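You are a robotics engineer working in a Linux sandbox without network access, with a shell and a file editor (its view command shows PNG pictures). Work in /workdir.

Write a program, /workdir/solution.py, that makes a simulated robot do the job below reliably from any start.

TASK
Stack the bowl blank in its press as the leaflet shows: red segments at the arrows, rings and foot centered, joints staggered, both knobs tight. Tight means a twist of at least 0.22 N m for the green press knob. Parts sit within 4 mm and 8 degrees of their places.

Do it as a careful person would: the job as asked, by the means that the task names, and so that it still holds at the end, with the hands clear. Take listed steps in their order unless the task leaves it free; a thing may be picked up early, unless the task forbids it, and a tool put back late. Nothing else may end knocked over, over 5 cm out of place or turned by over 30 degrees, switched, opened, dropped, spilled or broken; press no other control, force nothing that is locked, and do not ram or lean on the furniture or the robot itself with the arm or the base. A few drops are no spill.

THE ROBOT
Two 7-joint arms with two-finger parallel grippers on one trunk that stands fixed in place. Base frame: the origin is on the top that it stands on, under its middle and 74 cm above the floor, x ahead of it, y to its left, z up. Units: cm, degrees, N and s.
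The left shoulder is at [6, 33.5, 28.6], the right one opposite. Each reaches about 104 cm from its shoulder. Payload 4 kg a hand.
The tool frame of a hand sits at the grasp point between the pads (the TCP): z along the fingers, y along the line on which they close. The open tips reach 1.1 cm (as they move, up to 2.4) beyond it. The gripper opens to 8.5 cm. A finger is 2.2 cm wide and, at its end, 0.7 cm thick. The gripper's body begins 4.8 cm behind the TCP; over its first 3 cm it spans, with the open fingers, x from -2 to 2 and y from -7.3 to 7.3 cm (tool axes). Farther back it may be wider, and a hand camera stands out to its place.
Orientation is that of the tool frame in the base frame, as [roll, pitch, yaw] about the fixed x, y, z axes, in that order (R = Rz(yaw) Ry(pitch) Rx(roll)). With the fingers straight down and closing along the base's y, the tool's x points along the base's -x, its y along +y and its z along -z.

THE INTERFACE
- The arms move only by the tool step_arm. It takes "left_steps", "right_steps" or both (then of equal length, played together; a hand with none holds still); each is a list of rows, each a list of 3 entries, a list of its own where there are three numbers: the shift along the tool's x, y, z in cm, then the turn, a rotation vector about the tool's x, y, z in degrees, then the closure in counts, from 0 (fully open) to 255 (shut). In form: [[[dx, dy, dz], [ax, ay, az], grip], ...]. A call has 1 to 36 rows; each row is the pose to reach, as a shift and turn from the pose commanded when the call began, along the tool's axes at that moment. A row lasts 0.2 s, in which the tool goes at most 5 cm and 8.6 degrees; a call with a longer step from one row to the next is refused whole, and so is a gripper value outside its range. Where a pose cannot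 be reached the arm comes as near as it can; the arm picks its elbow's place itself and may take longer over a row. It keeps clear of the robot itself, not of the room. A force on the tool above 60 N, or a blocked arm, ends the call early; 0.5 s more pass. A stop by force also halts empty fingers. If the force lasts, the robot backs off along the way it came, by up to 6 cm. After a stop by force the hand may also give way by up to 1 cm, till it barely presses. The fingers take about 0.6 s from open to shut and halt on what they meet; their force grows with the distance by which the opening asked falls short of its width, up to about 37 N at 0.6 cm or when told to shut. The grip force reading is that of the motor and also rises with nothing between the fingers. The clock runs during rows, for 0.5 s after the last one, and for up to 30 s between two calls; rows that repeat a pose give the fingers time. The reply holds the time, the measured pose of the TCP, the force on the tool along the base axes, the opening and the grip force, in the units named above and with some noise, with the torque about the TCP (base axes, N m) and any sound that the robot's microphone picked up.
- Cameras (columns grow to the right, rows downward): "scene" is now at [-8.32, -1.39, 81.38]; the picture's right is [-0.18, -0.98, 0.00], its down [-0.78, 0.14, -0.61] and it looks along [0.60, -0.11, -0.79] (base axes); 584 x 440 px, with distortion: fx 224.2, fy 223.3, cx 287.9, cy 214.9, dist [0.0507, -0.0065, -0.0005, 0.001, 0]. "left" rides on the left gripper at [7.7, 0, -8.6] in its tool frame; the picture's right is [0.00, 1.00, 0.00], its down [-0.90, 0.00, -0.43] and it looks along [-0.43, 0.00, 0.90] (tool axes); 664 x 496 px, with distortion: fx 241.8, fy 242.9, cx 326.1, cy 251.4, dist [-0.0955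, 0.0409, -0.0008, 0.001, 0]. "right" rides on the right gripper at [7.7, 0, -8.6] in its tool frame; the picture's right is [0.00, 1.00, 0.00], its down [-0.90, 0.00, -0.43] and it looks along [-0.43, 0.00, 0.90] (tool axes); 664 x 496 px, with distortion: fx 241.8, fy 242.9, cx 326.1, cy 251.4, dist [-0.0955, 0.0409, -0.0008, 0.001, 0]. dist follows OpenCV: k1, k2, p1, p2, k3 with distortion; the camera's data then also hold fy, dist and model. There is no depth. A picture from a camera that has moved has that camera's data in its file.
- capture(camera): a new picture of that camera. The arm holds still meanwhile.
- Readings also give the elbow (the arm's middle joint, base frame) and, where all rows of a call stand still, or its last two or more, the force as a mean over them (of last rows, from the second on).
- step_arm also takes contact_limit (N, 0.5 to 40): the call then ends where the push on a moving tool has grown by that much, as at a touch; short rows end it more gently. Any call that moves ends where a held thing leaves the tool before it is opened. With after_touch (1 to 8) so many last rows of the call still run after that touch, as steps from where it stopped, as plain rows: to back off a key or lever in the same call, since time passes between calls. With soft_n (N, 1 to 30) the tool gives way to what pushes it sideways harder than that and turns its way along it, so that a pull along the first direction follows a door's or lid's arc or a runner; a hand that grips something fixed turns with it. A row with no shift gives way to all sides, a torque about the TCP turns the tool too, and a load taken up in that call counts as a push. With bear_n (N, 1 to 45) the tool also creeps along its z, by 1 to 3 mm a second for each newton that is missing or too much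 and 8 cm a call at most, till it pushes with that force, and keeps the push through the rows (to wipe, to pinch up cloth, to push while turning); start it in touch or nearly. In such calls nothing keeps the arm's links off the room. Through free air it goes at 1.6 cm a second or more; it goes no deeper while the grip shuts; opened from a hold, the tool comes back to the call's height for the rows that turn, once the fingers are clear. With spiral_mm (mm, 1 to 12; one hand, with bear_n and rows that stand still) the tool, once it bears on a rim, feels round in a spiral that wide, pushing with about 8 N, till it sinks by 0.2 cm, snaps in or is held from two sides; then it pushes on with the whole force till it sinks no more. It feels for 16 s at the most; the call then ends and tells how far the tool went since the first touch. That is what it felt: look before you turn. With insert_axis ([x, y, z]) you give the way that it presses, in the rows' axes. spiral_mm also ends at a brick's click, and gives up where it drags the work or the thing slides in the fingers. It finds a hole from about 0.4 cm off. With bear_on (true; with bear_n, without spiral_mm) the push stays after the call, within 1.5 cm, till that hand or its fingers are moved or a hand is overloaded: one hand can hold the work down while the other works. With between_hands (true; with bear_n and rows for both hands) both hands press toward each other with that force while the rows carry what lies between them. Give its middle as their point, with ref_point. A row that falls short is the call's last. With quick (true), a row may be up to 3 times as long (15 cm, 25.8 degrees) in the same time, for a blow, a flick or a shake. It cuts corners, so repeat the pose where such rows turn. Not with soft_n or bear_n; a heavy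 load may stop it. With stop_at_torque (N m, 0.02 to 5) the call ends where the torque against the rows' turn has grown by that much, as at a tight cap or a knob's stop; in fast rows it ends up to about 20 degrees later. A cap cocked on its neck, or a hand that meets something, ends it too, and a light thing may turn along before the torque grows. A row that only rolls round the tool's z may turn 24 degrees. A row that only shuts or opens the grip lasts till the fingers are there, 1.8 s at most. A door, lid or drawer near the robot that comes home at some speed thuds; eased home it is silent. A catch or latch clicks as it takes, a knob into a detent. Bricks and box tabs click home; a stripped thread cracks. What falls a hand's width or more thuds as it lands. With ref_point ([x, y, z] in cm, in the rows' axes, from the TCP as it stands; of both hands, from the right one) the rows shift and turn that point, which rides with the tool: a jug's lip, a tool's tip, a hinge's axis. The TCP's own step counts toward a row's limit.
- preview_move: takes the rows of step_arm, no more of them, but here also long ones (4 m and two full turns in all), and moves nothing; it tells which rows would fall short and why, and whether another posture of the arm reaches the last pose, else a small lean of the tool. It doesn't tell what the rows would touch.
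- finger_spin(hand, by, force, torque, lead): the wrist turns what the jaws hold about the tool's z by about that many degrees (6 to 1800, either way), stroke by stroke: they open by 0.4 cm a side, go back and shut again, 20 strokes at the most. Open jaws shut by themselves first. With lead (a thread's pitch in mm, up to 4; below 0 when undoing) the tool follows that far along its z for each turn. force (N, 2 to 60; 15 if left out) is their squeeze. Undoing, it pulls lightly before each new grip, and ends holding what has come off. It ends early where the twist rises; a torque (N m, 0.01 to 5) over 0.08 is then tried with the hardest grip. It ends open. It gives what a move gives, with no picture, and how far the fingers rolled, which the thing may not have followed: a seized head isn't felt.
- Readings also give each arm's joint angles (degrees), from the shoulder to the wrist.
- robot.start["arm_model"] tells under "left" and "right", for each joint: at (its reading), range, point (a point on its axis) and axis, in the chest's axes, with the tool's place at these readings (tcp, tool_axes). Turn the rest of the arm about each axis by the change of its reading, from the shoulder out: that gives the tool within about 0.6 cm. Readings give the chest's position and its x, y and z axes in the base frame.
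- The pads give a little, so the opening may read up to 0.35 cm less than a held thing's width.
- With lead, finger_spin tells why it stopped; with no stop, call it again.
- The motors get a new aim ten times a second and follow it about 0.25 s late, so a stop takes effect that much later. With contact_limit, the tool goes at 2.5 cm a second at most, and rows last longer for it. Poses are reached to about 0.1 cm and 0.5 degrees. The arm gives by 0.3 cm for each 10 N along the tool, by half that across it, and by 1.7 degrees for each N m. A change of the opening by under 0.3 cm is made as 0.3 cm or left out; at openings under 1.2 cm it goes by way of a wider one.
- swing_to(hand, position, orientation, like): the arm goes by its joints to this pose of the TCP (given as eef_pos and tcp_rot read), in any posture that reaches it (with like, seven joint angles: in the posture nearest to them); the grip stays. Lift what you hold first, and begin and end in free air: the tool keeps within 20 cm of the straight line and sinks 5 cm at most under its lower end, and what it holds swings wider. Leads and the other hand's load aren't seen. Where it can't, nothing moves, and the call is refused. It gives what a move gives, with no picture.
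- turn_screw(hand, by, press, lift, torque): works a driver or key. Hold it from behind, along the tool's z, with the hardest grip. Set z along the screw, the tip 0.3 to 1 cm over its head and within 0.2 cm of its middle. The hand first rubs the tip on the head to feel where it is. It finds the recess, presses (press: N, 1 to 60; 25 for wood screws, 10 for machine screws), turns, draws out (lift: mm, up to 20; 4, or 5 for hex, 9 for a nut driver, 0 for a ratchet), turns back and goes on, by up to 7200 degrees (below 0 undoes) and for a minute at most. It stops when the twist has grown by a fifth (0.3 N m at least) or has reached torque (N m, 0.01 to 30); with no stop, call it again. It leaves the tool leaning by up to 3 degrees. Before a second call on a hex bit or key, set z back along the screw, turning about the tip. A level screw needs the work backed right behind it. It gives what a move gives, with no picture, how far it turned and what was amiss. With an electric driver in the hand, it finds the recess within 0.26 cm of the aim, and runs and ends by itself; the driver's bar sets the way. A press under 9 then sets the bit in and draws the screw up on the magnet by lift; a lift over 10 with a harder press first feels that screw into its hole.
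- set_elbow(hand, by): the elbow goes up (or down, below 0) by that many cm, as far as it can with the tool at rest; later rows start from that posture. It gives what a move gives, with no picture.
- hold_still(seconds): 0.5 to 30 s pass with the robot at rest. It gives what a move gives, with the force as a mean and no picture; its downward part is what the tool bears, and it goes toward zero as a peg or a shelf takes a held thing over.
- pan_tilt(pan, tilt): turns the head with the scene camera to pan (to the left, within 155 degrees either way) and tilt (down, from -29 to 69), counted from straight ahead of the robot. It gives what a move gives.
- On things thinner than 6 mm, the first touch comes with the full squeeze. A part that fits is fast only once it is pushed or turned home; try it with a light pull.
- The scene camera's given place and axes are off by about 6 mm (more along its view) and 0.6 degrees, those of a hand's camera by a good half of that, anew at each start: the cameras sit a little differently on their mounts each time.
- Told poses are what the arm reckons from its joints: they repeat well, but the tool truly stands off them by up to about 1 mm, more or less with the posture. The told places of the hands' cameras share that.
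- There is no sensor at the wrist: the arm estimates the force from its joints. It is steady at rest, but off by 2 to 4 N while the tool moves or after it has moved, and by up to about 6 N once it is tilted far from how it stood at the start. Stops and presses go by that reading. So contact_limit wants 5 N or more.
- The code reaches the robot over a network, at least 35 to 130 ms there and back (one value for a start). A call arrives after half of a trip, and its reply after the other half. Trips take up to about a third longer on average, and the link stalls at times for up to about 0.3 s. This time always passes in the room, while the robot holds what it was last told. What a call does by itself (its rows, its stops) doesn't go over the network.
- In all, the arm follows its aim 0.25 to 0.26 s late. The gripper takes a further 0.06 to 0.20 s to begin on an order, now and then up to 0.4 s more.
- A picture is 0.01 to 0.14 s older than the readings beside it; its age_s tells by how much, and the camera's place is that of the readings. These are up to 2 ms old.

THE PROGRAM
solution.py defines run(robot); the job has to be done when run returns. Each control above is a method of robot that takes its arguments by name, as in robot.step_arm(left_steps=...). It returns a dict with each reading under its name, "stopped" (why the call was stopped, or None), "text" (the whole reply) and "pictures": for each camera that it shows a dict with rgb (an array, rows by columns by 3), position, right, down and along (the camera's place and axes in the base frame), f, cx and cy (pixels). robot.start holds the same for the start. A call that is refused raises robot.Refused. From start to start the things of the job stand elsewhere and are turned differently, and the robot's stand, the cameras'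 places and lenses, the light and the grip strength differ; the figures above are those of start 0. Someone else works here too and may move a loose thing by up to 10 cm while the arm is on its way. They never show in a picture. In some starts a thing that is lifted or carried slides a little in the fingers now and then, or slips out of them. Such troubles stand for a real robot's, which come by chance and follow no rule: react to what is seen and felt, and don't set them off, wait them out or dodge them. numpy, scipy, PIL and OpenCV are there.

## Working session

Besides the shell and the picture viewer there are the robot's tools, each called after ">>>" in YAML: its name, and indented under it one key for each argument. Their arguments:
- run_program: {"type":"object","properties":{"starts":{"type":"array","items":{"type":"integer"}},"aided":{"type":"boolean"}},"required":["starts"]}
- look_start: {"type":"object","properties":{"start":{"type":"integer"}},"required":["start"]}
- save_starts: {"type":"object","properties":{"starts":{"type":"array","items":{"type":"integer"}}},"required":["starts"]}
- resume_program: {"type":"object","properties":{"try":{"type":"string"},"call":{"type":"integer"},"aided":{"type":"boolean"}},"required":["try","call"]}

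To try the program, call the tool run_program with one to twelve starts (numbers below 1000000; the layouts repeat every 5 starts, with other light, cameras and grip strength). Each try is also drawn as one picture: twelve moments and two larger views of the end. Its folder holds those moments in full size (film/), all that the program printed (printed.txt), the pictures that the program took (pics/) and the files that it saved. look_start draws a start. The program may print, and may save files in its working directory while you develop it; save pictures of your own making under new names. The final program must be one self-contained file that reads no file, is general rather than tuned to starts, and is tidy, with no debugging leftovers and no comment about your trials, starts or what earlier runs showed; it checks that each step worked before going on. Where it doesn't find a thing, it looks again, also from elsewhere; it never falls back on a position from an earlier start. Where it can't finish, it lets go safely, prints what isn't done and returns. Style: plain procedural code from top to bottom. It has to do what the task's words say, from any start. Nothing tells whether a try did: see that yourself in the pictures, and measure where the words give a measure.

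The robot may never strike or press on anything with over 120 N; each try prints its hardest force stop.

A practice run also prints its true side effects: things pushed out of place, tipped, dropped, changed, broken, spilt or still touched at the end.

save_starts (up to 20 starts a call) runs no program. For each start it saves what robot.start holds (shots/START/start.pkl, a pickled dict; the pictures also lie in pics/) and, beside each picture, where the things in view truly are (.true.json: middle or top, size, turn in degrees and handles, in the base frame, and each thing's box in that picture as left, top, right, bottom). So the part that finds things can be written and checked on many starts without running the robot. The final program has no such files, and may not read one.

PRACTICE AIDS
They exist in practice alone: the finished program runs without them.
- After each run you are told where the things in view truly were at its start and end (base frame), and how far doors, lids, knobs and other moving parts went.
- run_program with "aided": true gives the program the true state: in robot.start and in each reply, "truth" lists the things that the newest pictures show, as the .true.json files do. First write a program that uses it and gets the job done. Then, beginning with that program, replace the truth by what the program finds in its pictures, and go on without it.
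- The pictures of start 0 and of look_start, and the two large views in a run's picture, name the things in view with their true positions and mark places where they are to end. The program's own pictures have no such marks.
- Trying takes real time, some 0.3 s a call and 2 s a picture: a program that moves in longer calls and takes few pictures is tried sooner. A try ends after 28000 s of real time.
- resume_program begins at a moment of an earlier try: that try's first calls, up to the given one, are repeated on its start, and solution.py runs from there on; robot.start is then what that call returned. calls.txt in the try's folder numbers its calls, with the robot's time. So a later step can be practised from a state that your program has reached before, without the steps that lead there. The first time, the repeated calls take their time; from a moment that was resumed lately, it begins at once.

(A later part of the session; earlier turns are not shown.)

```bash
cd /workdir && cat src/c_motion.py
```

```text
# ---------------------------------------------------------------- knowing the arms

HANDS = ("right", "left")
UPPER_ARM, FOREARM, WRIST_BACK = 42.0, 31.4, 30.9
TRAVEL_Z, WIDE = 20.0, 8.5
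# Ways of doing a thing are weighed by a cost; from this cost on, a way is ruled out.
RULED_OUT = 100


def pointing(position, yaw, tilt=0.0):
    """Fingers down with the camera's side toward yaw; tilt leans the wrist away from the camera."""
    return pose(position, (0, 0, yaw)) @ pose(turn=(0, -tilt, 0)) @ pose(turn=(180, 0, 0))


def heading(tool):
    return np.degrees(np.arctan2(tool[0, 1], -tool[1, 1]))


def arm_line(hand, tool):
    """From the shoulder to the wrist."""
    return mapped(tool, (0, 0, -WRIST_BACK)) - state["shoulder"][hand]


def bearing(hand, tool):
    line = arm_line(hand, tool)
    return np.degrees(np.arctan2(line[1], line[0]))


def strain(hand, tool):
    """The cost of a pose for this arm, reckoned with the elbow at its highest."""
    line = arm_line(hand, tool)
    length, ahead = np.linalg.norm(line), line[:2] / np.linalg.norm(line[:2])
    rise = np.arcsin(line[2] / length) + np.arccos(np.clip(
        (length ** 2 + UPPER_ARM ** 2 - FOREARM ** 2) / (2 * length * UPPER_ARM), -1, 1))
    elbow = UPPER_ARM * np.r_[np.cos(rise) * ahead, np.sin(rise)]
    wrist_bend = np.degrees(np.arccos(np.clip((line - elbow) @ tool[:3, 2] / FOREARM, -1, 1)))
    roll = abs(wrapped(heading(tool) - bearing(hand, tool)))
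    bulges = mapped(tool, [(9, 0, -11), (0, 0, -15), (0, 0, -WRIST_BACK)])[:, :2]
    to_arm = min(np.linalg.norm(bulges - shoulder[:2], axis=1).min() for shoulder in state["shoulder"].values())
    return (RULED_OUT * (not 27.2 < length < 71.5 or wrist_bend > 114) + 0.4 * max(0, 33 - length, length - 63)
            + 0.2 * max(0, np.degrees(rise) - 80) + 0.15 * max(0, wrist_bend - 95, 20 - wrist_bend)
            + 0.06 * max(0, roll - 135) + 0.5 * max(0, 19 - to_arm))


def crowding(tool, width, things):
    """The cost of a pose of the hand among the things; it is ruled out where the hand would touch one."""
    points = np.vstack([mapped(place, np.vstack([SHAPES[kind]["edges"][:, :3], SHAPES[kind]["face"],
                                                 SHAPES[kind].get("spikes", np.zeros((0, 3)))]))
                        for kind, place in things])
    points = mapped(inverse(tool), points)
    points = np.vstack([points[np.linalg.norm(points, axis=1) < 20], (50, 50, 50)])
    gaps = [(points @ planes[:, :3].T + planes[:, 3]).max(1).min() for planes in hand_solids(round(width, 1))]
    return RULED_OUT * (min(gaps[:2]) < 0.1 or min(gaps[2:]) < 0.25) + 4 * max(0, 1.3 - min(gaps[2:]))


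def posture(hand, joints):
    """The arm at these joint angles: its tool, the height of its elbow, and how the tool moves with each joint."""
    model, link, points, axes = state["arm"][hand], state["chest"], [], []
    for point, axis, change in zip(model["point"], model["axis"], joints - model["at"]):
        points.append(mapped(link, point))
        axes.append(link[:3, :3] @ axis)
        link = link @ pose(point, axis * change) @ pose(-point)
    tool = link @ pose(model["tcp"])
    tool[:3, :3] = tool[:3, :3] @ model["tool_axes"].T
    rates = np.vstack([np.radians(np.cross(axes, tool[:3, 3] - points)).T, np.transpose(axes)])
    return dict(joints=joints, tool=tool, elbow=points[3][2], rates=rates, stuck=False)


def rehearse(hand, arm, poses):
    """The postures along the poses. Like the robot, it turns the joints as little as it can, and none beyond its end."""
    path = []
    for tool in poses:
        wanted, step, free = difference(tool, arm["tool"]), np.zeros(7), np.ones(7, bool)
        low, high = state["arm"][hand]["range"].T - arm["joints"]
        for _ in range(2):
            step[free] = np.linalg.lstsq(arm["rates"][:, free], wanted - arm["rates"][:, ~free] @ step[~free], rcond=None)[0]
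            free, step = free & (low < step) & (step < high), np.clip(step, low, high)
            if free.all():
                break
        stuck = np.linalg.norm(arm["rates"] @ step - wanted) > 0.3 or np.abs(step).max() > 35
        arm = dict(posture(hand, arm["joints"] + step), stuck=stuck)
        path.append(arm)
    return path


def with_high_elbow(hand, arm):
    """The posture with the same pose of the tool and the elbow nearly at its highest."""
    tool = arm["tool"]
    for _ in range(30):
        idle = 5 * np.linalg.svd(arm["rates"])[2][-1]
        higher = max((posture(hand, arm["joints"] + step) for step in (idle, -idle)), key=lambda a: a["elbow"])
        if higher["elbow"] < arm["elbow"] + 0.12:
            break
        arm = rehearse(hand, higher, [tool])[0]
    return arm


def discomfort(hand, arm):
    """The cost of a posture: joints near their ends, a twisted arm, an elbow low over the bench."""
    low, high = state["arm"][hand]["range"].T
    margins = np.minimum(arm["joints"] - low, high - arm["joints"])
    return (RULED_OUT * (arm["stuck"] or arm["elbow"] < 40) + 8 * (margins < 1).sum() + 0.15 * np.maximum(0, 20 - margins).sum()
            + 0.0003 * (arm["joints"][[2, 4]] ** 2).sum() + 0.4 * max(0, 50 - arm["elbow"]))


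def between(start, goal, turn=None, stride=4.0, swing=8.4):
    """Poses along the straight way, turning by turn about the vertical (the short way if left out)."""
    turn = wrapped(heading(goal) - heading(start)) if turn is None else turn
    rest = turn_of(inverse(start) @ level(0, 0, 0, -turn) @ goal)
    count = int(np.ceil(max(apart(start, goal) / stride, (abs(turn) + np.linalg.norm(rest)) / swing, 1)))
    poses = []
    for share in np.arange(1, count + 1) / count:
        poses.append(level(0, 0, 0, share * turn) @ start @ pose(turn=share * rest))
        poses[-1][:3, 3] = start[:3, 3] + share * (goal[:3, 3] - start[:3, 3])
    return poses


def route(hand, start, goal, turn, upright, **pace):
    """The legs of a way up, across and down. The hand turns where the arm is freest, and may go upright."""
    if abs(turn) < 5 and np.linalg.norm((start - goal)[:2, 3]) < 1:
        return [between(start, goal, **pace)]
    first, last = (raised(tool, max(TRAVEL_Z, tool[2, 3])) for tool in (start, goal))
    leaving, coming = (pointing(tool[:3, 3], heading(tool)) if upright else tool for tool in (first, last))
    way = np.linspace(first[:3, 3], last[:3, 3], 9)
    spot = min(way, key=lambda point: abs(np.linalg.norm(point[:2] - state["shoulder"][hand][:2]) - 47))
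    before, after = shifted(leaving, spot - way[0]), shifted(coming, spot - way[-1])
    stops = [start, first, leaving, before, after, coming, last, goal]
    legs = [(here, there, turn if here is before else None) for here, there in zip(stops, stops[1:])]
    return [between(*leg, **pace) for leg in legs if leg[2] or not np.allclose(*leg[:2], atol=0.01)]


def easiest_route(hand, arm, start, goal, beyond):
    """The easiest way to the goal and on beyond it: either way round, upright or not, with a pause to lift the elbow."""
    short, options = wrapped(heading(goal) - heading(start)), []
    for upright, turn in itertools.product((False, True), (short, short - np.copysign(360, short))):
        legs = route(hand, start, goal, turn, upright)
        poses = sum(legs, [])
        whole = poses + between(goal, beyond)
        plain = rehearse(hand, arm, whole)
        least_roll = int(np.argmin([abs(passed["joints"][6]) for passed in plain[:len(poses)]]))
        for pause in {0, least_roll + 1, *itertools.accumulate(len(leg) for leg in legs)}:
            path = plain
            if pause:
                lifted = with_high_elbow(hand, plain[pause - 1])
                path = plain[:pause] + [lifted] + rehearse(hand, lifted, whole[pause:])
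            costs = [discomfort(hand, passed) for passed in path]
            options.append(dict(cost=max(costs) + costs[-1] + 0.005 * len(poses) + 0.4 * bool(pause),
                                turn=turn, upright=upright, poses=poses, pause=pause, end=path[-1]))
            if options[-1]["cost"] < 0.8:
                return options[-1]
    return min(options, key=lambda option: option["cost"])


# ---------------------------------------------------------------- moving

def call(control, **arguments):
    reply = getattr(state["robot"], control)(**arguments)
    state["readings"].update(reply)
    state["calls"] = state.get("calls", 0) + 1  #D
    return reply


def reading(hand, name):
    return np.array(state["readings"][f"{hand}_{name}"], float)


def measured(hand):
    tool = pose(reading(hand, "eef_pos"))
    tool[:3, :3] = Rotation.from_euler("xyz", reading(hand, "tcp_rot"), degrees=True).as_matrix()
    return tool


def posture_now(hand):
    return posture(hand, reading(hand, "joint angles"))


def look(hand):
    """A new view, placed so that it agrees with the reading of the tool."""
    view = make_view(hand, call("capture", camera=hand)["pictures"][hand], float(reading(hand, "width")))
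    offset = reading(hand, "eef_pos") - view["tool"][:3, 3]
    view["told"], view["tool"] = shifted(view["told"], offset), shifted(view["tool"], offset)
    state["views"] = state["views"][-9:] + [view]
    log("look", hand, view["width"])  #D
    keep_view(view)  #D
    return view


def rows_for(hand, poses):
    origin, counts = inverse(state["aim"][hand]), int(np.clip(round((8.48 - state["opening"][hand]) * 30), 0, 255))
    rows = [[(origin @ tool)[:3, 3].tolist(), turn_of(origin @ tool).tolist(), counts] for tool in poses]
    return {f"{hand}_steps": rows}


def forget_aim(hand):
    state["aim"][hand], state["aim readings"][hand] = measured(hand), 1


def follow(hand, poses, touching=False, **options):
    """Runs the poses and keeps track of the pose last commanded. Tells whether the hand got there."""
    for first in range(0, len(poses), 36):
        reply = call("step_arm", **rows_for(hand, poses[first:first + 36]), **options)
        aim = poses[first:first + 36][-1]
        error = difference(measured(hand), aim)
        log("  move", hand[0], aim[:3, 3], "h%.0f" % heading(aim), "err", error, "F", reading(hand, "contact_force"), "w", reading(hand, "width"), "j", reading(hand, "joint angles").round(), "el", reading(hand, "elbow")[2], options or "", extra(reply))  #D
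        if reply["stopped"] or not touching and (np.linalg.norm(error[:3]) > 0.4 or np.linalg.norm(error[3:]) > 2):
            forget_aim(hand)
            return False
        if not touching:
            state["aim readings"][hand] = min(state["aim readings"][hand] + 1, 8)
            aim = nudged(aim, error / state["aim readings"][hand])
        state["aim"][hand] = aim
    return True


def move(hand, goal, stride=4.0, **options):
    return follow(hand, between(state["aim"][hand], goal, stride=stride), **options)


def set_opening(hand, width):
    state["opening"][hand] = width
    follow(hand, [state["aim"][hand]], touching=True)


def lift_elbow(hand, least=0.5):
    """Lifts the elbow, clear of what stands on the bench, if it has sunk by so much."""
    arm = posture_now(hand)
    sag = with_high_elbow(hand, arm)["elbow"] - arm["elbow"]
    if sag > least:
        reply = call("set_elbow", hand=hand, by=float(sag))
        log("  elbow", hand, "%.1f" % sag, reading(hand, "joint angles").round(), "meant", with_high_elbow(hand, arm)["joints"].round(), extra(reply))  #D
        state["aim readings"][hand] = 1


def travel(hand, goal, beyond=None):
    """Goes to the goal by way of free air, so that the arm can go on to the pose beyond. Tells whether it got there."""
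    for _ in range(3):
        way = easiest_route(hand, posture_now(hand), state["aim"][hand], goal, goal if beyond is None else beyond)
        poses, pause = way["poses"], way["pause"]
        log("  travel", hand, "cost %.1f turn %.0f" % (way["cost"], way["turn"]), way["upright"], way["pause"], len(poses), way["end"]["joints"].round())  #D
        if follow(hand, poses[:pause]):
            if pause:
                lift_elbow(hand)
            if follow(hand, poses[pause:]):
                return True
        log("NOTE travel short", hand, "cost %.1f" % way["cost"], extra(state["readings"])[:200])  #D
        if state["readings"]["stopped"]:
            break
    return False


def reach_cost(hand, goals):
    """The cost of going to these poses one after the other."""
    arm, start, cost = posture_now(hand), state["aim"][hand], 0
    for goal in goals:
        way = easiest_route(hand, arm, start, raised(goal, max(TRAVEL_Z, goal[2, 3])), goal)
        arm, start, cost = way["end"], goal, cost + way["cost"]
    return cost


def clear_of_robot(hand, goal):
    """Asks the robot whether the arm can go to the goal without meeting the other arm or the trunk."""
    way = easiest_route(hand, posture_now(hand), state["aim"][hand], goal, goal)
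    legs = route(hand, state["aim"][hand], goal, way["turn"], way["upright"], stride=100, swing=90)
    text = call("preview_move", **rows_for(hand, sum(legs, [])))["text"]
    if "fall short" in text: log("  preview", text[:200])  #D
    return "would meet" not in text


def park(hand):
    """Takes the hand out to its own side and, there, unwinds the arm's joints."""
    if hand in state["parked"]:
        return
    shoulder = state["shoulder"][hand]
    outward = np.sign(shoulder[1])
    spot = pointing((shoulder[0] + 45, shoulder[1] + 12 * outward, 34), 15 * outward)
    if not travel(hand, spot) or np.abs(reading(hand, "joint angles")[[0, 2, 4]]).max() > 45:
        move(hand, raised(state["aim"][hand], spot[2, 3]))
        try:
            call("swing_to", hand=hand, position=spot[:3, 3].tolist(), like=[0, 20, 0, 80, 0, 80, 0],
                 orientation=Rotation.from_matrix(spot[:3, :3]).as_euler("xyz", degrees=True).tolist())
            log("NOTE swing", hand, reading(hand, "joint angles"), extra(state["readings"]))  #D
        except state["robot"].Refused as refusal:
            print(f"The {hand} arm stays as it is: {refusal}")
        forget_aim(hand)
    lift_elbow(hand, 0.1)
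    state["parked"].add(hand)


def make_room(hand):
    """Sends the other hand out of the way."""
    park(HANDS[1 - HANDS.index(hand)])
    state["parked"].discard(hand)
```

```bash
cd /workdir && cat src/d_find.py; cat src/z_debug.py; cat dev/build.py
```

```text
# ---------------------------------------------------------------- finding the things

GOOD_FIT = 0.85
FLOORS = (MAT_TOP, 0, BOARD_TOP, FENCE_TOP)


def stacked():
    return [(kind, state["press"] @ place) for kind, place in state["stack"]]


def surroundings(without=None):
    parts = [(part["kind"], part["pose"]) for part in state["loose"] if part is not without]
    return [("press", state["press"])] + stacked() + parts


def loose(kind):
    return [part for part in state["loose"] if part["kind"] == kind]


def overlapping(kind, place, other_kind, other_place):
    for (a, at), (b, bt) in (((kind, place), (other_kind, other_place)), ((other_kind, other_place), (kind, place))):
        core = np.vstack([SHAPES[a]["face"] * (1, 1, share) for share in (0.3, 0.6, 0.9)])
        points = mapped(inverse(bt) @ at, core)
        if any(((points @ planes[:, :3].T + planes[:, 3]).max(1) < 0).any() for planes in SHAPES[b]["solids"]):
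            return True
    return False


def views_over(spots, height=TRAVEL_Z + 2, turns=(0, 120, -120)):
    """New views, two from each pose: over each spot in turn, and then again with the camera on another side."""
    for turn, spot in itertools.product(turns, spots):
        options = []
        for hand, extra_turn, tilt in itertools.product(HANDS, (0, 30, -30), (20, 10, 35)):
            tool = pointing((*spot[:2], height), bearing(hand, pointing(spot, 0)) + turn + extra_turn, tilt)
            cost = strain(hand, tool) + 3 * (hand in state["parked"]) + 0.01 * abs(extra_turn) + 0.02 * abs(tilt - 20)
            options.append((cost, hand, tool))
        for cost, hand, tool in sorted(options, key=lambda option: option[0])[:4]:
            if cost > 8:
                break
            make_room(hand)
            if reach_cost(hand, [tool]) < RULED_OUT and clear_of_robot(hand, tool) and travel(hand, tool):
                look(hand)
                move(hand, tool @ pose((0, 6, 0)))
                look(hand)
                yield state["views"][-2:]
                break


def spot_in(view):
    """Where the view's middle meets the bench."""
    camera = camera_of(view)
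    return camera[:3, 3] + camera[:3, 2] * camera[2, 3] / max(-camera[2, 2], 0.5)


def find_press():
    """The pose of the press, from the first views or else from new ones over the bench."""
    ahead = [np.array([45, y, 0]) for y in (0, -25, 25)]
    for views in itertools.chain([state["views"][::-1]], views_over(ahead, 36, (0, 90))):
        for view in views:
            fits = [fit("press", guess, [view], np.array([2, 2, 1, 1, 1, 20]))
                    for guess in candidates(view, "press", 0, spot_in(view), 40, 4)]
            place, share = max(fits, key=lambda f: f[1], default=(None, 0))
            if share > 0.8:
                return level(*place[:2, 3], 0, yaw_of(place))
    raise RuntimeError("the press was not found")


def calibrate_hand(hand):
    """Views the empty press from several sides to learn the camera's mount and its colour cast."""
    make_room(hand)
    for _ in range(3):
        centre, views = state["press"][:3, 3], []
        along = bearing(hand, pointing(centre, 0))
        order = np.sign(wrapped(heading(state["aim"][hand]) - along))
        for turn, tilt in ((110, 0), (40, 30), (-40, 0), (-110, 30)):
            if travel(hand, pointing((*centre[:2], TRAVEL_Z), along + order * turn, tilt)):
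                views.append(look(hand))
        press, share = calibrate(views, state["press"]) if len(views) > 2 else (None, 0)
        log("calibrated", hand, show(press), share, state["mount"][hand][:3, 3], turn_of(state["mount"][hand]))  #D
        if share > GOOD_FIT:
            red, blue, green = SHAPES["press"]["colour"]
            colours = [colour_at(view, mapped(press, SHAPES["press"]["face"])) for view in views]
            state["press"], state["tint"][hand] = press, np.nanmedian(colours, 0) - (red, blue, np.log(green + 4))
            return
        log("NOTE calibration again")  #D
        state["mount"][hand], state["views"] = np.eye(4), views
        state["press"] = find_press()
    raise RuntimeError("the press could not be measured")


def arrow_angles(views):
    """The directions of the three arrows, in the frame of the press."""
    def redness(angle):
        points = mapped(state["press"] @ level(0, 0, FENCE_TOP, angle), [(3.1, 0.3, 0), (3.1, -0.3, 0), (3.8, 0, 0)])
        colours = np.array([colour_at(view, points) for view in views])
        return np.nanmean(colours[:, 0] + 0.5 * colours[:, 1])

    scores = np.array([redness(angle) for angle in range(0, 360, 30)])
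    first = int(np.argmax(scores.reshape(3, 4).min(0)))
    log("arrows", scores, first * 30)  #D
    if not scores[first::4].min() > np.median(scores) + 0.1:
        raise RuntimeError("the arrows of the press were not seen")
    return 30 * first + np.array([0, 120, 240])


def colour_suits(kind, place, views, others=()):
    """Whether the views show the colour of this kind at the place, and not rather that of another wood."""
    colours = np.array([colour_at(view, mapped(place, SHAPES[kind]["face"]), others) for view in views])
    colours = colours[np.isfinite(colours).all(1)]
    rivals = SEGMENTS if kind in SEGMENTS else [kind]
    return (len(colours) > 0 and np.median(colour_miss(kind, colours)) < 4.5
            and min(rivals, key=lambda rival: (colour_miss(rival, colours) ** 2).sum()) == kind)


def settled(place):
    """A fitted pose set level and onto the nearest floor."""
    floor = min(FLOORS, key=lambda z: abs(z - place[2, 3]))
    return level(*place[:2, 3], floor if abs(floor - place[2, 3]) < 0.3 else place[2, 3], yaw_of(place))


def borne_out(kind, place, others):
    """How well the latest views, taken from different places, agree on a part. Gives that and its best pose."""
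    outline = mapped(place, SHAPES[kind]["outline"][:, :3])
    witnesses = [view for view in state["views"] if in_sight(view, outline, others).mean() > 0.6]
    checks = [(view, *fit(kind, place, [view], np.array([0.2, 0.2, 0.1, 0.3, 0.3, 2]), others, NEAR)) for view in witnesses]
    agreeing = [(view, at) for view, at, share in checks if share > GOOD_FIT]
    views = [view for view, _ in agreeing]
    if not any(apart(camera_of(views[0]), camera_of(view)) > 4 for view in views) or not colour_suits(kind, place, views, others):
        return 0, place
    log("   checks", kind, show(place), np.array([c[2] for c in checks]))  #D
    return np.mean([share for *_, share in checks]), min(agreeing, key=lambda a: apart(camera_of(a[0]), place))[1]


def discover(view, kind, floors=FLOORS[:1]):
    """Adds the parts of a kind that the view shows, and other views bear out, to the loose ones."""
    def free(place):
        return not any(overlapping(kind, place, *thing) for thing in surroundings())

    fixed = [("press", state["press"])] + stacked()
    guesses = [guess for floor in floors
               for guess in candidates(view, kind, floor, spot_in(view), 40, 14 if kind in SEGMENTS else 4)]
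    fits = [fit(kind, guess, [view], others=fixed, reaches=NEAR) for guess in guesses if free(guess)]
    finds = [borne_out(kind, place, fixed) for place, share in fits if share > GOOD_FIT - 0.07]
    for share, place in sorted(finds, key=lambda find: -find[0]):
        if share > GOOD_FIT and free(place):
            state["loose"].append(dict(kind=kind, pose=settled(place), balked=set()))
            log("found", kind, show(place), "%.2f" % share)  #D


def recall(kind, wanted):
    """Looks for parts of a kind in the latest views, until enough are known."""
    for view in state["views"][::-1]:
        if len(loose(kind)) < wanted:
            discover(view, kind)


def survey(kind, wanted):
    """Looks for parts of a kind until enough are known: in the latest views, then from over the places of the work."""
    recall(kind, wanted)
    alike, known = ([part["pose"][:3, 3] for part in parts] for parts in (loose(kind), state["loose"]))
    spots = []
    for spot in state["last seen"].get(kind, []) + alike + [state["press"][:3, 3]] + state["origins"][::-1] + known:
        if all(np.linalg.norm((spot - other)[:2]) > 14 for other in spots):
            spots.append(spot)
    tour = views_over(spots)
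    while len(loose(kind)) < wanted and (views := next(tour, None)):
        discover(views[0], kind, FLOORS)


def refit_press(view, held=()):
    """Updates the pose of the press from the view. Gives the pose as this very view has it, or None."""
    def fitted(guess):
        others = [(kind, guess @ place) for kind, place in state["stack"]] + list(held)
        return fit("press", guess, [view], np.array([1, 1, 0.1, 0.3, 0.3, 5]), others)

    press, share = fitted(state["press"])
    log("press", show(press), "%.2f" % share)  #D
    if share < 0.6:
        guesses = candidates(view, "press", 0, state["press"][:3, 3], 14, 6)
        turns = [wrapped(yaw_of(guess) - yaw_of(state["press"]), 180) for guess in guesses]
        fits = [fitted(level(*guess[:3, 3], yaw_of(state["press"]) + turn)) for guess, turn in zip(guesses, turns)]
        press, share = max(fits + [(press, share)], key=lambda f: f[1])
        log("NOTE press again", show(press), "%.2f" % share)  #D
        if share < 0.6:
            return None
    state["press"] = level(*press[:2, 3], 0, yaw_of(press))
    return press


np.set_printoptions(suppress=True, precision=2, linewidth=250)
def log(*a):
    with open("log.txt", "a") as f: print("[%s %.0fs]" % (state.get("calls", 0), state["readings"].get("time", 0)), *a, file=f)
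    if str(a[0])[:4] in ("PLAC", "NOTE"): print(*a)
def show(T): return None if T is None else '(%.2f %.2f %.2f | yaw %.1f lean %.1f)' % (*T[:3, 3], yaw_of(T), lean_of(T))
def extra(reply):
    return " | ".join(l for l in reply["text"].split("\n") if l and not l.startswith(("time", "left_", "right_", "chest", "head")) and "joints allow" not in l)
def checkpoint():
    import pickle
    pickle.dump({k: v for k, v in state.items() if k not in ("robot", "views", "readings")}, open("state_%03d.pkl" % state["calls"], "wb"))
def keep_view(view):
    import pickle
    with open("views.pkl", "ab") as f: pickle.dump(dict({k: v for k, v in view.items() if k != "image"}, call=state["calls"], mount=state["mount"][view["hand"]], tint=state["tint"][view["hand"]], press=state.get("press"), stack=list(state["stack"]), held={h: dict(v) for h, v in state["held"].items()}, loose=[(p["kind"], p["pose"]) for p in state["loose"]]), f)
import glob,sys,re
final=len(sys.argv)>1 and sys.argv[1]=='final'
s=''.join(open(f).read() for f in sorted(glob.glob('/workdir/src/[a-e]_*.py')))
if final: s=''.join(l for l in s.splitlines(True) if not l.rstrip().endswith('#D'))
else: s+=open('/workdir/src/z_debug.py').read()
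for f in sys.argv[1:]:
    if f.endswith('.py'): s+='\n\n'+open(f).read()
compile(s,'solution.py','exec'); open('/workdir/solution.py','w').write(s); print(len(s.splitlines()),'lines')
```

```bash
cd /workdir && sed -n 1,420p src/e_task.py
```

```text
# ---------------------------------------------------------------- picking and placing

HOVER_FIT = 0.72
STROKE = 160
# The twist asked of a knob, in N m: the 0.22 of the task, and a margin for the error of the arm's estimate.
TWIST = 0.45


def grip_spec(kind):
    """Where a kind is held: the point on its top, the width there, how deep the tips go, the tilts to try."""
    if kind in SEGMENTS:
        return dict(point=(0, 0, 2.2), width=2.4, depth=1.42, sides=(90, -90), tilts=(30, 20, 10, 0, 40), turns=[0])
    return {
        "large ring": dict(point=(5.9, 0, 1.8), width=2.6, depth=1.6, sides=(90, -90), tilts=(10, 0), turns=range(0, 360, 30)),
        "small ring": dict(point=(4.5, 0, 1.8), width=3.0, depth=1.6, sides=(90, -90), tilts=(10, 0), turns=range(0, 360, 30)),
        "foot": dict(point=(0, 0, 2.8), width=4.4, depth=1.4, sides=(0,), tilts=(10, 0, 20), turns=range(0, 360, 30)),
        "bar": dict(point=(0, 0, 2.2), width=3.6, depth=2.0, sides=(0,), tilts=(25, 35, 15), turns=(0, 180)),
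        "knob": dict(point=(0, 0, 3.0), width=3.75, depth=2.5, sides=(0,), tilts=(0,), turns=range(0, 360, 60)),
    }[kind]


def grasp_on(kind, side, tilt):
    """The tool's pose in the frame of the part."""
    spec, lean = grip_spec(kind), np.radians(tilt)
    back = tip_length(spec["width"]) + (1.1 * np.sin(lean) - spec["depth"]) / np.cos(lean)
    return pointing(spec["point"], side, tilt) @ pose((0, 0, -back))


def ways(kind, place, things, play, roll=None):
    """For each way to hold a part that sits at this place: the cost of each of its like-looking turns."""
    spec, result = grip_spec(kind), {}
    for side, tilt, turn in itertools.product(spec["sides"], spec["tilts"], spec["turns"]):
        tool = place @ level(0, 0, 0, turn) @ grasp_on(kind, side, tilt)
        tight = crowding(tool, spec["width"] + play, things)
        for hand in HANDS:
            result.setdefault((hand, side, tilt), {})[turn] = (
                tight + strain(hand, tool) + 0.5 * strain(hand, raised(tool, TRAVEL_Z))
                + 0.002 * abs(wrapped(heading(tool) - heading(state["aim"][hand])))
                + (0 if roll is None else 0.05 * abs(wrapped(heading(tool) - bearing(hand, tool) - roll))))
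    return result


def best_choice(options):
    """The part, seat and way to do next: the hardest pair of the best matching of parts to seats."""
    costs = np.array([[min(pair.values()) for pair in row] for row in options]).clip(None, RULED_OUT)
    pairs = [pair for pair in zip(*linear_sum_assignment(costs)) if costs[pair] < RULED_OUT]
    if not pairs:
        return None
    i, j = max(pairs, key=lambda pair: costs[pair] + costs[:, pair[1]].min())
    return i, j, min(options[i][j], key=options[i][j].get)


def plan(kind, seats, play):
    """Chooses a part, a seat, a hand and a grasp that the arm can carry out, or gives None."""
    parts, tilts = loose(kind), grip_spec(kind)["tilts"]
    picks = [ways(kind, part["pose"], surroundings(part), play) for part in parts]
    puts = [ways(kind, state["press"] @ seat, surroundings(), 0.8, 80 if kind == "knob" else None) for seat in seats]
    options = [[{way: min(pick[way].values()) + min(put[way].values()) + 0.5 * tilts.index(way[2])
                 + 2 * (way[0] in state["parked"]) + RULED_OUT * (way in part["balked"]) for way in pick}
                for put in puts] for part, pick in zip(parts, picks)]
    rehearsed = {}
    while choice := best_choice(options):
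        i, j, way = choice
        hand, grasp = way[0], grasp_on(kind, *way[1:])
        place = parts[i]["pose"] @ level(0, 0, 0, min(picks[i][way], key=picks[i][way].get))
        seat = seats[j] @ level(0, 0, 0, min(puts[j][way], key=puts[j][way].get))
        if choice not in rehearsed:
            rehearsed[choice] = reach_cost(hand, [place @ grasp, state["press"] @ seat @ grasp])
            options[i][j][way] += max(0, rehearsed[choice] - 3)
            log("  try", kind, show(place), "seat %.0f" % yaw_of(seat), way, "cost %.1f %.1f route %.1f" % (min(picks[i][way].values()), min(puts[j][way].values()), rehearsed[choice]))  #D
            continue
        make_room(hand)
        if clear_of_robot(hand, place @ grasp):
            parts[i]["pose"] = place
            log("PLAN", kind, show(place), "seat %.0f" % yaw_of(seat), way, "cost %.1f route %.1f" % (options[i][j][way], rehearsed[choice]), len(rehearsed))  #D
            return dict(part=parts[i], index=j, seat=seat, way=way, hand=hand, grasp=grasp, play=play)
        for pair in options[i]:
            pair[way] = RULED_OUT
    return None


def forget(part):
    state["loose"] = [other for other in state["loose"] if other is not part]
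    lost_at(part["kind"], part["pose"])


def lost_at(kind, place):
    """Notes where a search for the kind should begin; older views no longer count."""
    state["last seen"][kind], state["views"] = [place[:3, 3]], []


def holding(hand, kind):
    return abs(reading(hand, "width") - grip_spec(kind)["width"] + 0.1) < 0.45


def let_go(hand, kind, play=0.8):
    set_opening(hand, grip_spec(kind)["width"] + play)
    state["held"].pop(hand, None)
    move(hand, shifted(state["aim"][hand], (0, 0, 3 + grip_spec(kind)["depth"])), 1.5)


def sight_loose(hand, part):
    """The pose of a loose part as seen from close by, on the floor that fits best. None if it isn't there."""
    view, kind, others = look(hand), part["kind"], surroundings(part)
    slack = RESTING * (1, 1, 0.3, 1, 1, 1)
    place, share = fit(kind, part["pose"], [view], slack, others)
    if share < 0.92:
        sight = camera_of(view)[:3, 3] - mapped(place, (0, 0, SHAPES[kind]["height"]))
        fits = [fit(kind, shifted(place, sight * (floor - place[2, 3]) / sight[2]), [view], slack, others) for floor in FLOORS]
        log("  floors %.2f" % share, np.array([f[1] for f in fits]))  #D
        place, share = max(fits + [(place, share + 0.05)], key=lambda f: f[1])
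    log("pick", kind, show(place), "%.2f" % share, "moved", place[:3, 3] - part["pose"][:3, 3])  #D
    return settled(place) if share > HOVER_FIT and colour_suits(kind, place, [view], others) else None


def pick(job):
    """Takes a loose part. Tells whether the hand now holds it."""
    hand, part, grasp = job["hand"], job["part"], job["grasp"]
    kind = part["kind"]
    spec = grip_spec(kind)
    state["opening"][hand] = spec["width"] + job["play"]
    if not travel(hand, shifted(part["pose"] @ grasp, (0, 0, spec["depth"] + 2.5)), part["pose"] @ grasp):
        part["balked"].add(job["way"])
        return False
    place = sight_loose(hand, part)
    forget(part)
    if place is None:
        log("NOTE not there", kind, show(part["pose"]))  #D
        return False
    state["origins"].append(place[:3, 3])
    move(hand, shifted(place @ grasp, (0, 0, spec["depth"] + 1)), touching=True)
    if move(hand, place @ grasp, 0.5, contact_limit=10):
        set_opening(hand, spec["width"] - 0.8)
        if holding(hand, kind):
            state["held"][hand] = dict(kind=kind, pose=inverse(grasp), origin=place, slid=False)
            return True
    log("NOTE grasp failed", kind)  #D
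    let_go(hand, kind, job["play"])
    return False


def held_pose(hand, tool):
    return tool @ state["held"][hand]["pose"]


def tool_for(hand, place):
    return place @ inverse(state["held"][hand]["pose"])


def gap_above(hand, place):
    return held_pose(hand, measured(hand))[2, 3] - place[2, 3]


def sight_held(hand):
    """Measures how the part sits in the hand: as before, or slid along the pads and turned between them."""
    view, held = look(hand), state["held"][hand]
    kind, tool = held["kind"], view["tool"]
    part, share = fit(kind, tool @ held["pose"], [view], np.array([0.1, 0.1, 0.02, 0.3, 0.3, 0.7]), reaches=NEAR)
    if share < 0.9:
        closing = np.abs(inverse(held["pose"])[:3, 1]) > 0.7
        slack = np.r_[np.where(closing, 0.1, 0.4), np.where(closing, 6, 0.5)]
        guesses = [tool @ pose((x, 0, z), (0, turn, 0)) @ held["pose"] for x in np.arange(-0.9, 1, 0.3)
                   for z in np.arange(0, 1.9, 0.3) for turn in range(-10, 11, 5)]
        slid, slid_share = best_fit(kind, guesses, [view], slack)
        log("slide? %.2f %.2f" % (share, slid_share))  #D
        if slid_share > share + 0.12:
            part, share, held["slid"] = slid, slid_share, True
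            log("NOTE slid", kind, "%.2f" % share, (inverse(tool) @ part @ inverse(held["pose"]))[:3, 3], turn_of(inverse(tool) @ part @ inverse(held["pose"])))  #D
    change = inverse(tool @ held["pose"]) @ part  #D
    log("held", kind, show(part), "%.2f" % share, "change", change[:3, 3], turn_of(change))  #D
    if share > 0.55:
        held["pose"] = inverse(tool) @ part
    return view, share > 0.55


def lower(hand, place, start):
    """Lowers the held part from start cm above the place. Gives how far above it the part came to rest."""
    goal = tool_for(hand, place)
    move(hand, shifted(goal, (0, 0, start)), 0.6, touching=True)
    move(hand, shifted(goal, (0, 0, -0.12 - 0.2 * state["held"][hand]["slid"])), 0.15, touching=True, contact_limit=7)
    log("lowered: gap %.2f" % gap_above(hand, place))  #D
    return gap_above(hand, place)


def set_down(hand):
    """Takes the held part back to where it lay, or else straight down, and lets go of it once it rests."""
    kind, place = state["held"][hand]["kind"], state["held"][hand]["origin"]
    log("NOTE set down", kind)  #D
    travel(hand, shifted(tool_for(hand, place), (0, 0, 4)), tool_for(hand, place))
    if holding(hand, kind):
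        sight_held(hand)
        move(hand, shifted(state["aim"][hand], (0, 0, -gap_above(hand, place) - 1.2)), 0.25, touching=True, contact_limit=6)
    let_go(hand, kind, 1.4)
    lost_at(kind, measured(hand))


def put_segment(hand, kind, place):
    """Brings a held segment into the groove; between neighbours it comes in from outside, like a wedge."""
    if kind == "pale segment":
        outside = tool_for(hand, place @ pose((0.35, 0, 0)))
        move(hand, shifted(outside, (0, 0, 2.6)), touching=True)
        if not move(hand, shifted(outside, (0, 0, 0.9)), 0.3, touching=True, contact_limit=7):
            return False
    return lower(hand, place, 0.9) < 0.3


def put_flat(hand, kind, place):
    return lower(hand, place, 0.4) < 0.3


def put_bar(hand, kind, place):
    return lower(hand, place, ROD_TOP + 0.3 - place[2, 3]) < 0.3


def put_knob(hand, kind, place):
    """Sets the held knob over the tip of its rod and turns it until the thread holds against a light pull."""
    tip = raised(place, ROD_TOP)
    move(hand, shifted(tool_for(hand, tip), (0, 0, 0.3)), touching=True)
    move(hand, shifted(tool_for(hand, tip), (0, 0, -0.8)), 0.1, touching=True, contact_limit=6)
    log("knob touch %.2f" % gap_above(hand, tip))  #D
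    if gap_above(hand, tip) > -0.22:
        return False
    sunk = held_pose(hand, measured(hand))
    follow(hand, [tool_for(hand, sunk @ level(0, 0, 0, -angle)) for angle in range(8, STROKE + 1, 8)], touching=True, bear_n=5)
    forget_aim(hand)
    turned = state["aim"][hand]
    move(hand, shifted(turned, (0, 0, 0.3)), 0.1, touching=True)
    log("knob pull %.2f" % apart(measured(hand), turned))  #D
    caught = measured(hand)[2, 3] - turned[2, 3] < 0.17
    move(hand, turned, touching=True)
    return caught


def knob_on_rod(hand, seat):
    """The pose of the knob on this rod, from a new view, and its height above its seat."""
    view = look(hand)
    refit_press(view, [("knob", state["press"] @ seat)])
    guesses = [state["press"] @ seat @ level(0, 0, z, yaw) for z in (-0.3, 0, 0.3, 0.6, 0.9) for yaw in range(0, 60, 10)]
    place, share = best_fit("knob", guesses, [view], np.array([0.3, 0.3, 0.3, 1, 1, 20]))
    log("knob seen", show(inverse(state["press"]) @ place), "%.2f" % share)  #D
    if share < 0.6:
        raise RuntimeError("a knob is not seen on its rod")
    return level(*place[:3, 3], yaw_of(place)), place[2, 3] - seat[2, 3]


def twist(hand, angle, step, **options):
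    """Rolls the hand clockwise, following the thread. Tells whether it got all the way."""
    angles = np.linspace(0, angle, int(np.ceil(abs(angle) / step)) + 1)[1:]
    lead = THREAD_MM / 3600 * (angle > 0)
    return follow(hand, [state["aim"][hand] @ pose((0, 0, lead * a), (0, 0, a)) for a in angles], touching=True, **options)


def take_knob(hand, knob):
    """Grips the knob by two pairs of lobes, with the wrist wound back for a stroke."""
    width = grip_spec("knob")["width"]
    if state["opening"][hand] < width + 1.4:
        set_opening(hand, width + 1.4)
    along = bearing(hand, state["aim"][hand])
    wanted = along + 80 + wrapped(yaw_of(knob) - along - 80, 60)
    twist(hand, wrapped(heading(state["aim"][hand]) - along) - (wanted - along), 14)
    lift_elbow(hand, 4)
    if not move(hand, level(*knob[:3, 3], wanted) @ grasp_on("knob", 0, 0), 0.5, contact_limit=12):
        return False
    set_opening(hand, width - 0.8)
    return abs(reading(hand, "width") - width) < 0.35


def knob_in_hand(hand):
    return level(*(state["aim"][hand] @ inverse(grasp_on("knob", 0, 0)))[:3, 3], heading(state["aim"][hand]))


def run_down(hand, seat):
    """Screws a started knob down until it touches the bar, or is about to."""
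    resisted = False
    for _ in range(8):
        set_opening(hand, grip_spec("knob")["width"] + 1.4)
        knob, height = knob_on_rod(hand, seat)
        strokes = round(height / (THREAD_MM / 10) * 360 / STROKE)
        if strokes < 1 or resisted and height < 0.35:
            return
        for _ in range(min(strokes, 8)):
            resisted = not (take_knob(hand, knob) and twist(hand, STROKE, 14, stop_at_torque=TWIST))
            if resisted:
                break
            knob = knob_in_hand(hand)
    raise RuntimeError("a knob does not run down its rod")


def holds_twist(hand, idle):
    """Winds the wrist on by single degrees. Tells whether the knob stands against the twist, also at rest."""
    for _ in range(8):
        twist(hand, 1, 1)
        call("hold_still", seconds=1)
        log("   twist %.2f" % (reading(hand, "ft_torque")[2] - idle))  #D
        if reading(hand, "ft_torque")[2] - idle > TWIST:
            return True
    return False


def tighten(hand, seat):
    """Turns a knob on slowly, by one stroke at most. Gives how far it went if it ended tight, else None."""
    make_room(hand)
    state["opening"][hand] = grip_spec("knob")["width"] + 1.4
    above = shifted(state["press"] @ seat @ grasp_on("knob", 0, 0), (0, 0, 4.5))
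    travel(hand, pointing(above[:3, 3], bearing(hand, above) + 80))
    knob, _ = knob_on_rod(hand, seat)
    tight, turned = False, 0
    if take_knob(hand, knob):
        idle, start = reading(hand, "ft_torque")[2], heading(state["aim"][hand])
        while not tight and turned < STROKE - 10:
            tight = not twist(hand, min(54, STROKE - turned), 1.5, stop_at_torque=TWIST) and holds_twist(hand, idle)
            turned = wrapped(start - heading(state["aim"][hand]) - 90) + 90
            log("tighten", turned, tight, reading(hand, "ft_torque")[2] - idle)  #D
    forget_aim(hand)
    let_go(hand, "knob", 1.4)
    return turned if tight else None


def clamp():
    """Tightens the knobs in turn, so that the bar stays level, until both are found tight."""
    knobs, settled_count = state["knobs"][::-1], 0
    for hand, seat in knobs * 6:
        turned = tighten(hand, seat)
        settled_count = 0 if turned is None else settled_count + 1 if turned < 15 else 1
        if settled_count == len(knobs):
            return
    raise RuntimeError("the knobs did not come tight")


def hover_height(kind, seat):
    if kind in ("bar", "knob"):
        return ROD_TOP + 0.7 - seat[2, 3]
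    return {"red segment": 1.3, "dark segment": 1.3, "pale segment": 2.8}.get(kind, 1.0)


def line_up(hand, seat):
    """Looks at the held part and the press, and goes to just above the seat. Gives the seat as seen, or None."""
    kind = state["held"][hand]["kind"]
    for _ in range(4):
        view, seen = sight_held(hand)
        press = refit_press(view, [(kind, held_pose(hand, view["tool"]))])
        if not seen or press is None or not holding(hand, kind):
            return None
        hover = shifted(tool_for(hand, press @ seat), (0, 0, hover_height(kind, seat)))
        if apart(hover, state["aim"][hand]) < 0.45 and np.linalg.norm(difference(hover, state["aim"][hand])[3:]) < 2:
            return press @ seat
        over = raised(hover, max(hover[2, 3], state["aim"][hand][2, 3]))
        poses = between(state["aim"][hand], over) + between(over, hover, stride=3)
        if max(discomfort(hand, arm) for arm in rehearse(hand, posture_now(hand), poses)) >= RULED_OUT:
            log("NOTE line up out of reach")  #D
            return None
        follow(hand, poses)
    return None


def deliver(hand, seat):
    """Carries the held part to its seat and puts it in. Tells whether it is in; if not, the hand ends empty."""
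    kind = state["held"][hand]["kind"]
    put = put_segment if kind in SEGMENTS else {"bar": put_bar, "knob": put_knob}.get(kind, put_flat)
    goal = tool_for(hand, state["press"] @ seat)
    if travel(hand, raised(goal, TRAVEL_Z + 1), goal):
        for offset in [(0, 0), (-0.1, 0), (0.1, 0), (0, 0.1), (0, -0.1)]:
            place = line_up(hand, seat)
            if place is None:
                break
            if put(hand, kind, place @ pose((*offset, 0))) and holding(hand, kind):
                return True
            log("NOTE put failed", kind, offset)  #D
            move(hand, shifted(state["aim"][hand], (0, 0, hover_height(kind, seat) - gap_above(hand, place))), 1)
    if holding(hand, kind):
        set_down(hand)
    else:
        log("NOTE LOST", kind, show(measured(hand)), extra(state["readings"]))  #D
        del state["held"][hand]
        lost_at(kind, measured(hand))
    return False


def seated(hand, kind, seat):
    """Looks whether the part that was let go sits in its place. If not, it counts as loose again."""
    view = look(hand)
    refit_press(view, [(kind, state["press"] @ seat)])
    place, share = fit(kind, state["press"] @ seat, [view], np.array([0.5, 0.5, 0.15, 2, 2, 5]), surroundings())
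    error = difference(place, state["press"] @ seat)
    log("PLACED", kind, "%.2f" % share, "error", error)  #D
    if share > 0.6 and np.linalg.norm(error[:2]) < 0.3 and abs(error[2]) < 0.4 and np.linalg.norm(error[3:]) < 5:
        return True
    log("NOTE not seated", kind)  #D
    lost_at(kind, place)
    if share > 0.6:
        state["loose"].append(dict(kind=kind, pose=settled(place), balked=set()))
    return False


def install(kind, seats):
    """Brings one part of the kind to each of the seats, which are poses in the frame of the press."""
    seats, setbacks = list(seats), 0
    while seats:
        if setbacks > 8:
            raise RuntimeError(f"a {kind} could not be brought to its place")
        survey(kind, len(seats))
        if not loose(kind):
            raise RuntimeError(f"a {kind} was not found")
        job = plan(kind, seats, 1.4) or plan(kind, seats, 0.7)
        if job is None:
            log("NOTE no plan", kind)  #D
            for hand in HANDS:
                park(hand)
            state["loose"], state["views"], setbacks = [], [], setbacks + 3
            continue
        hand, seat = job["hand"], job["seat"]
        done = pick(job) and deliver(hand, seat)
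        if done and kind == "knob":
            del state["held"][hand]
            run_down(hand, seat)
            state["knobs"].append((hand, seat))
        if done:
            let_go(hand, kind)
```

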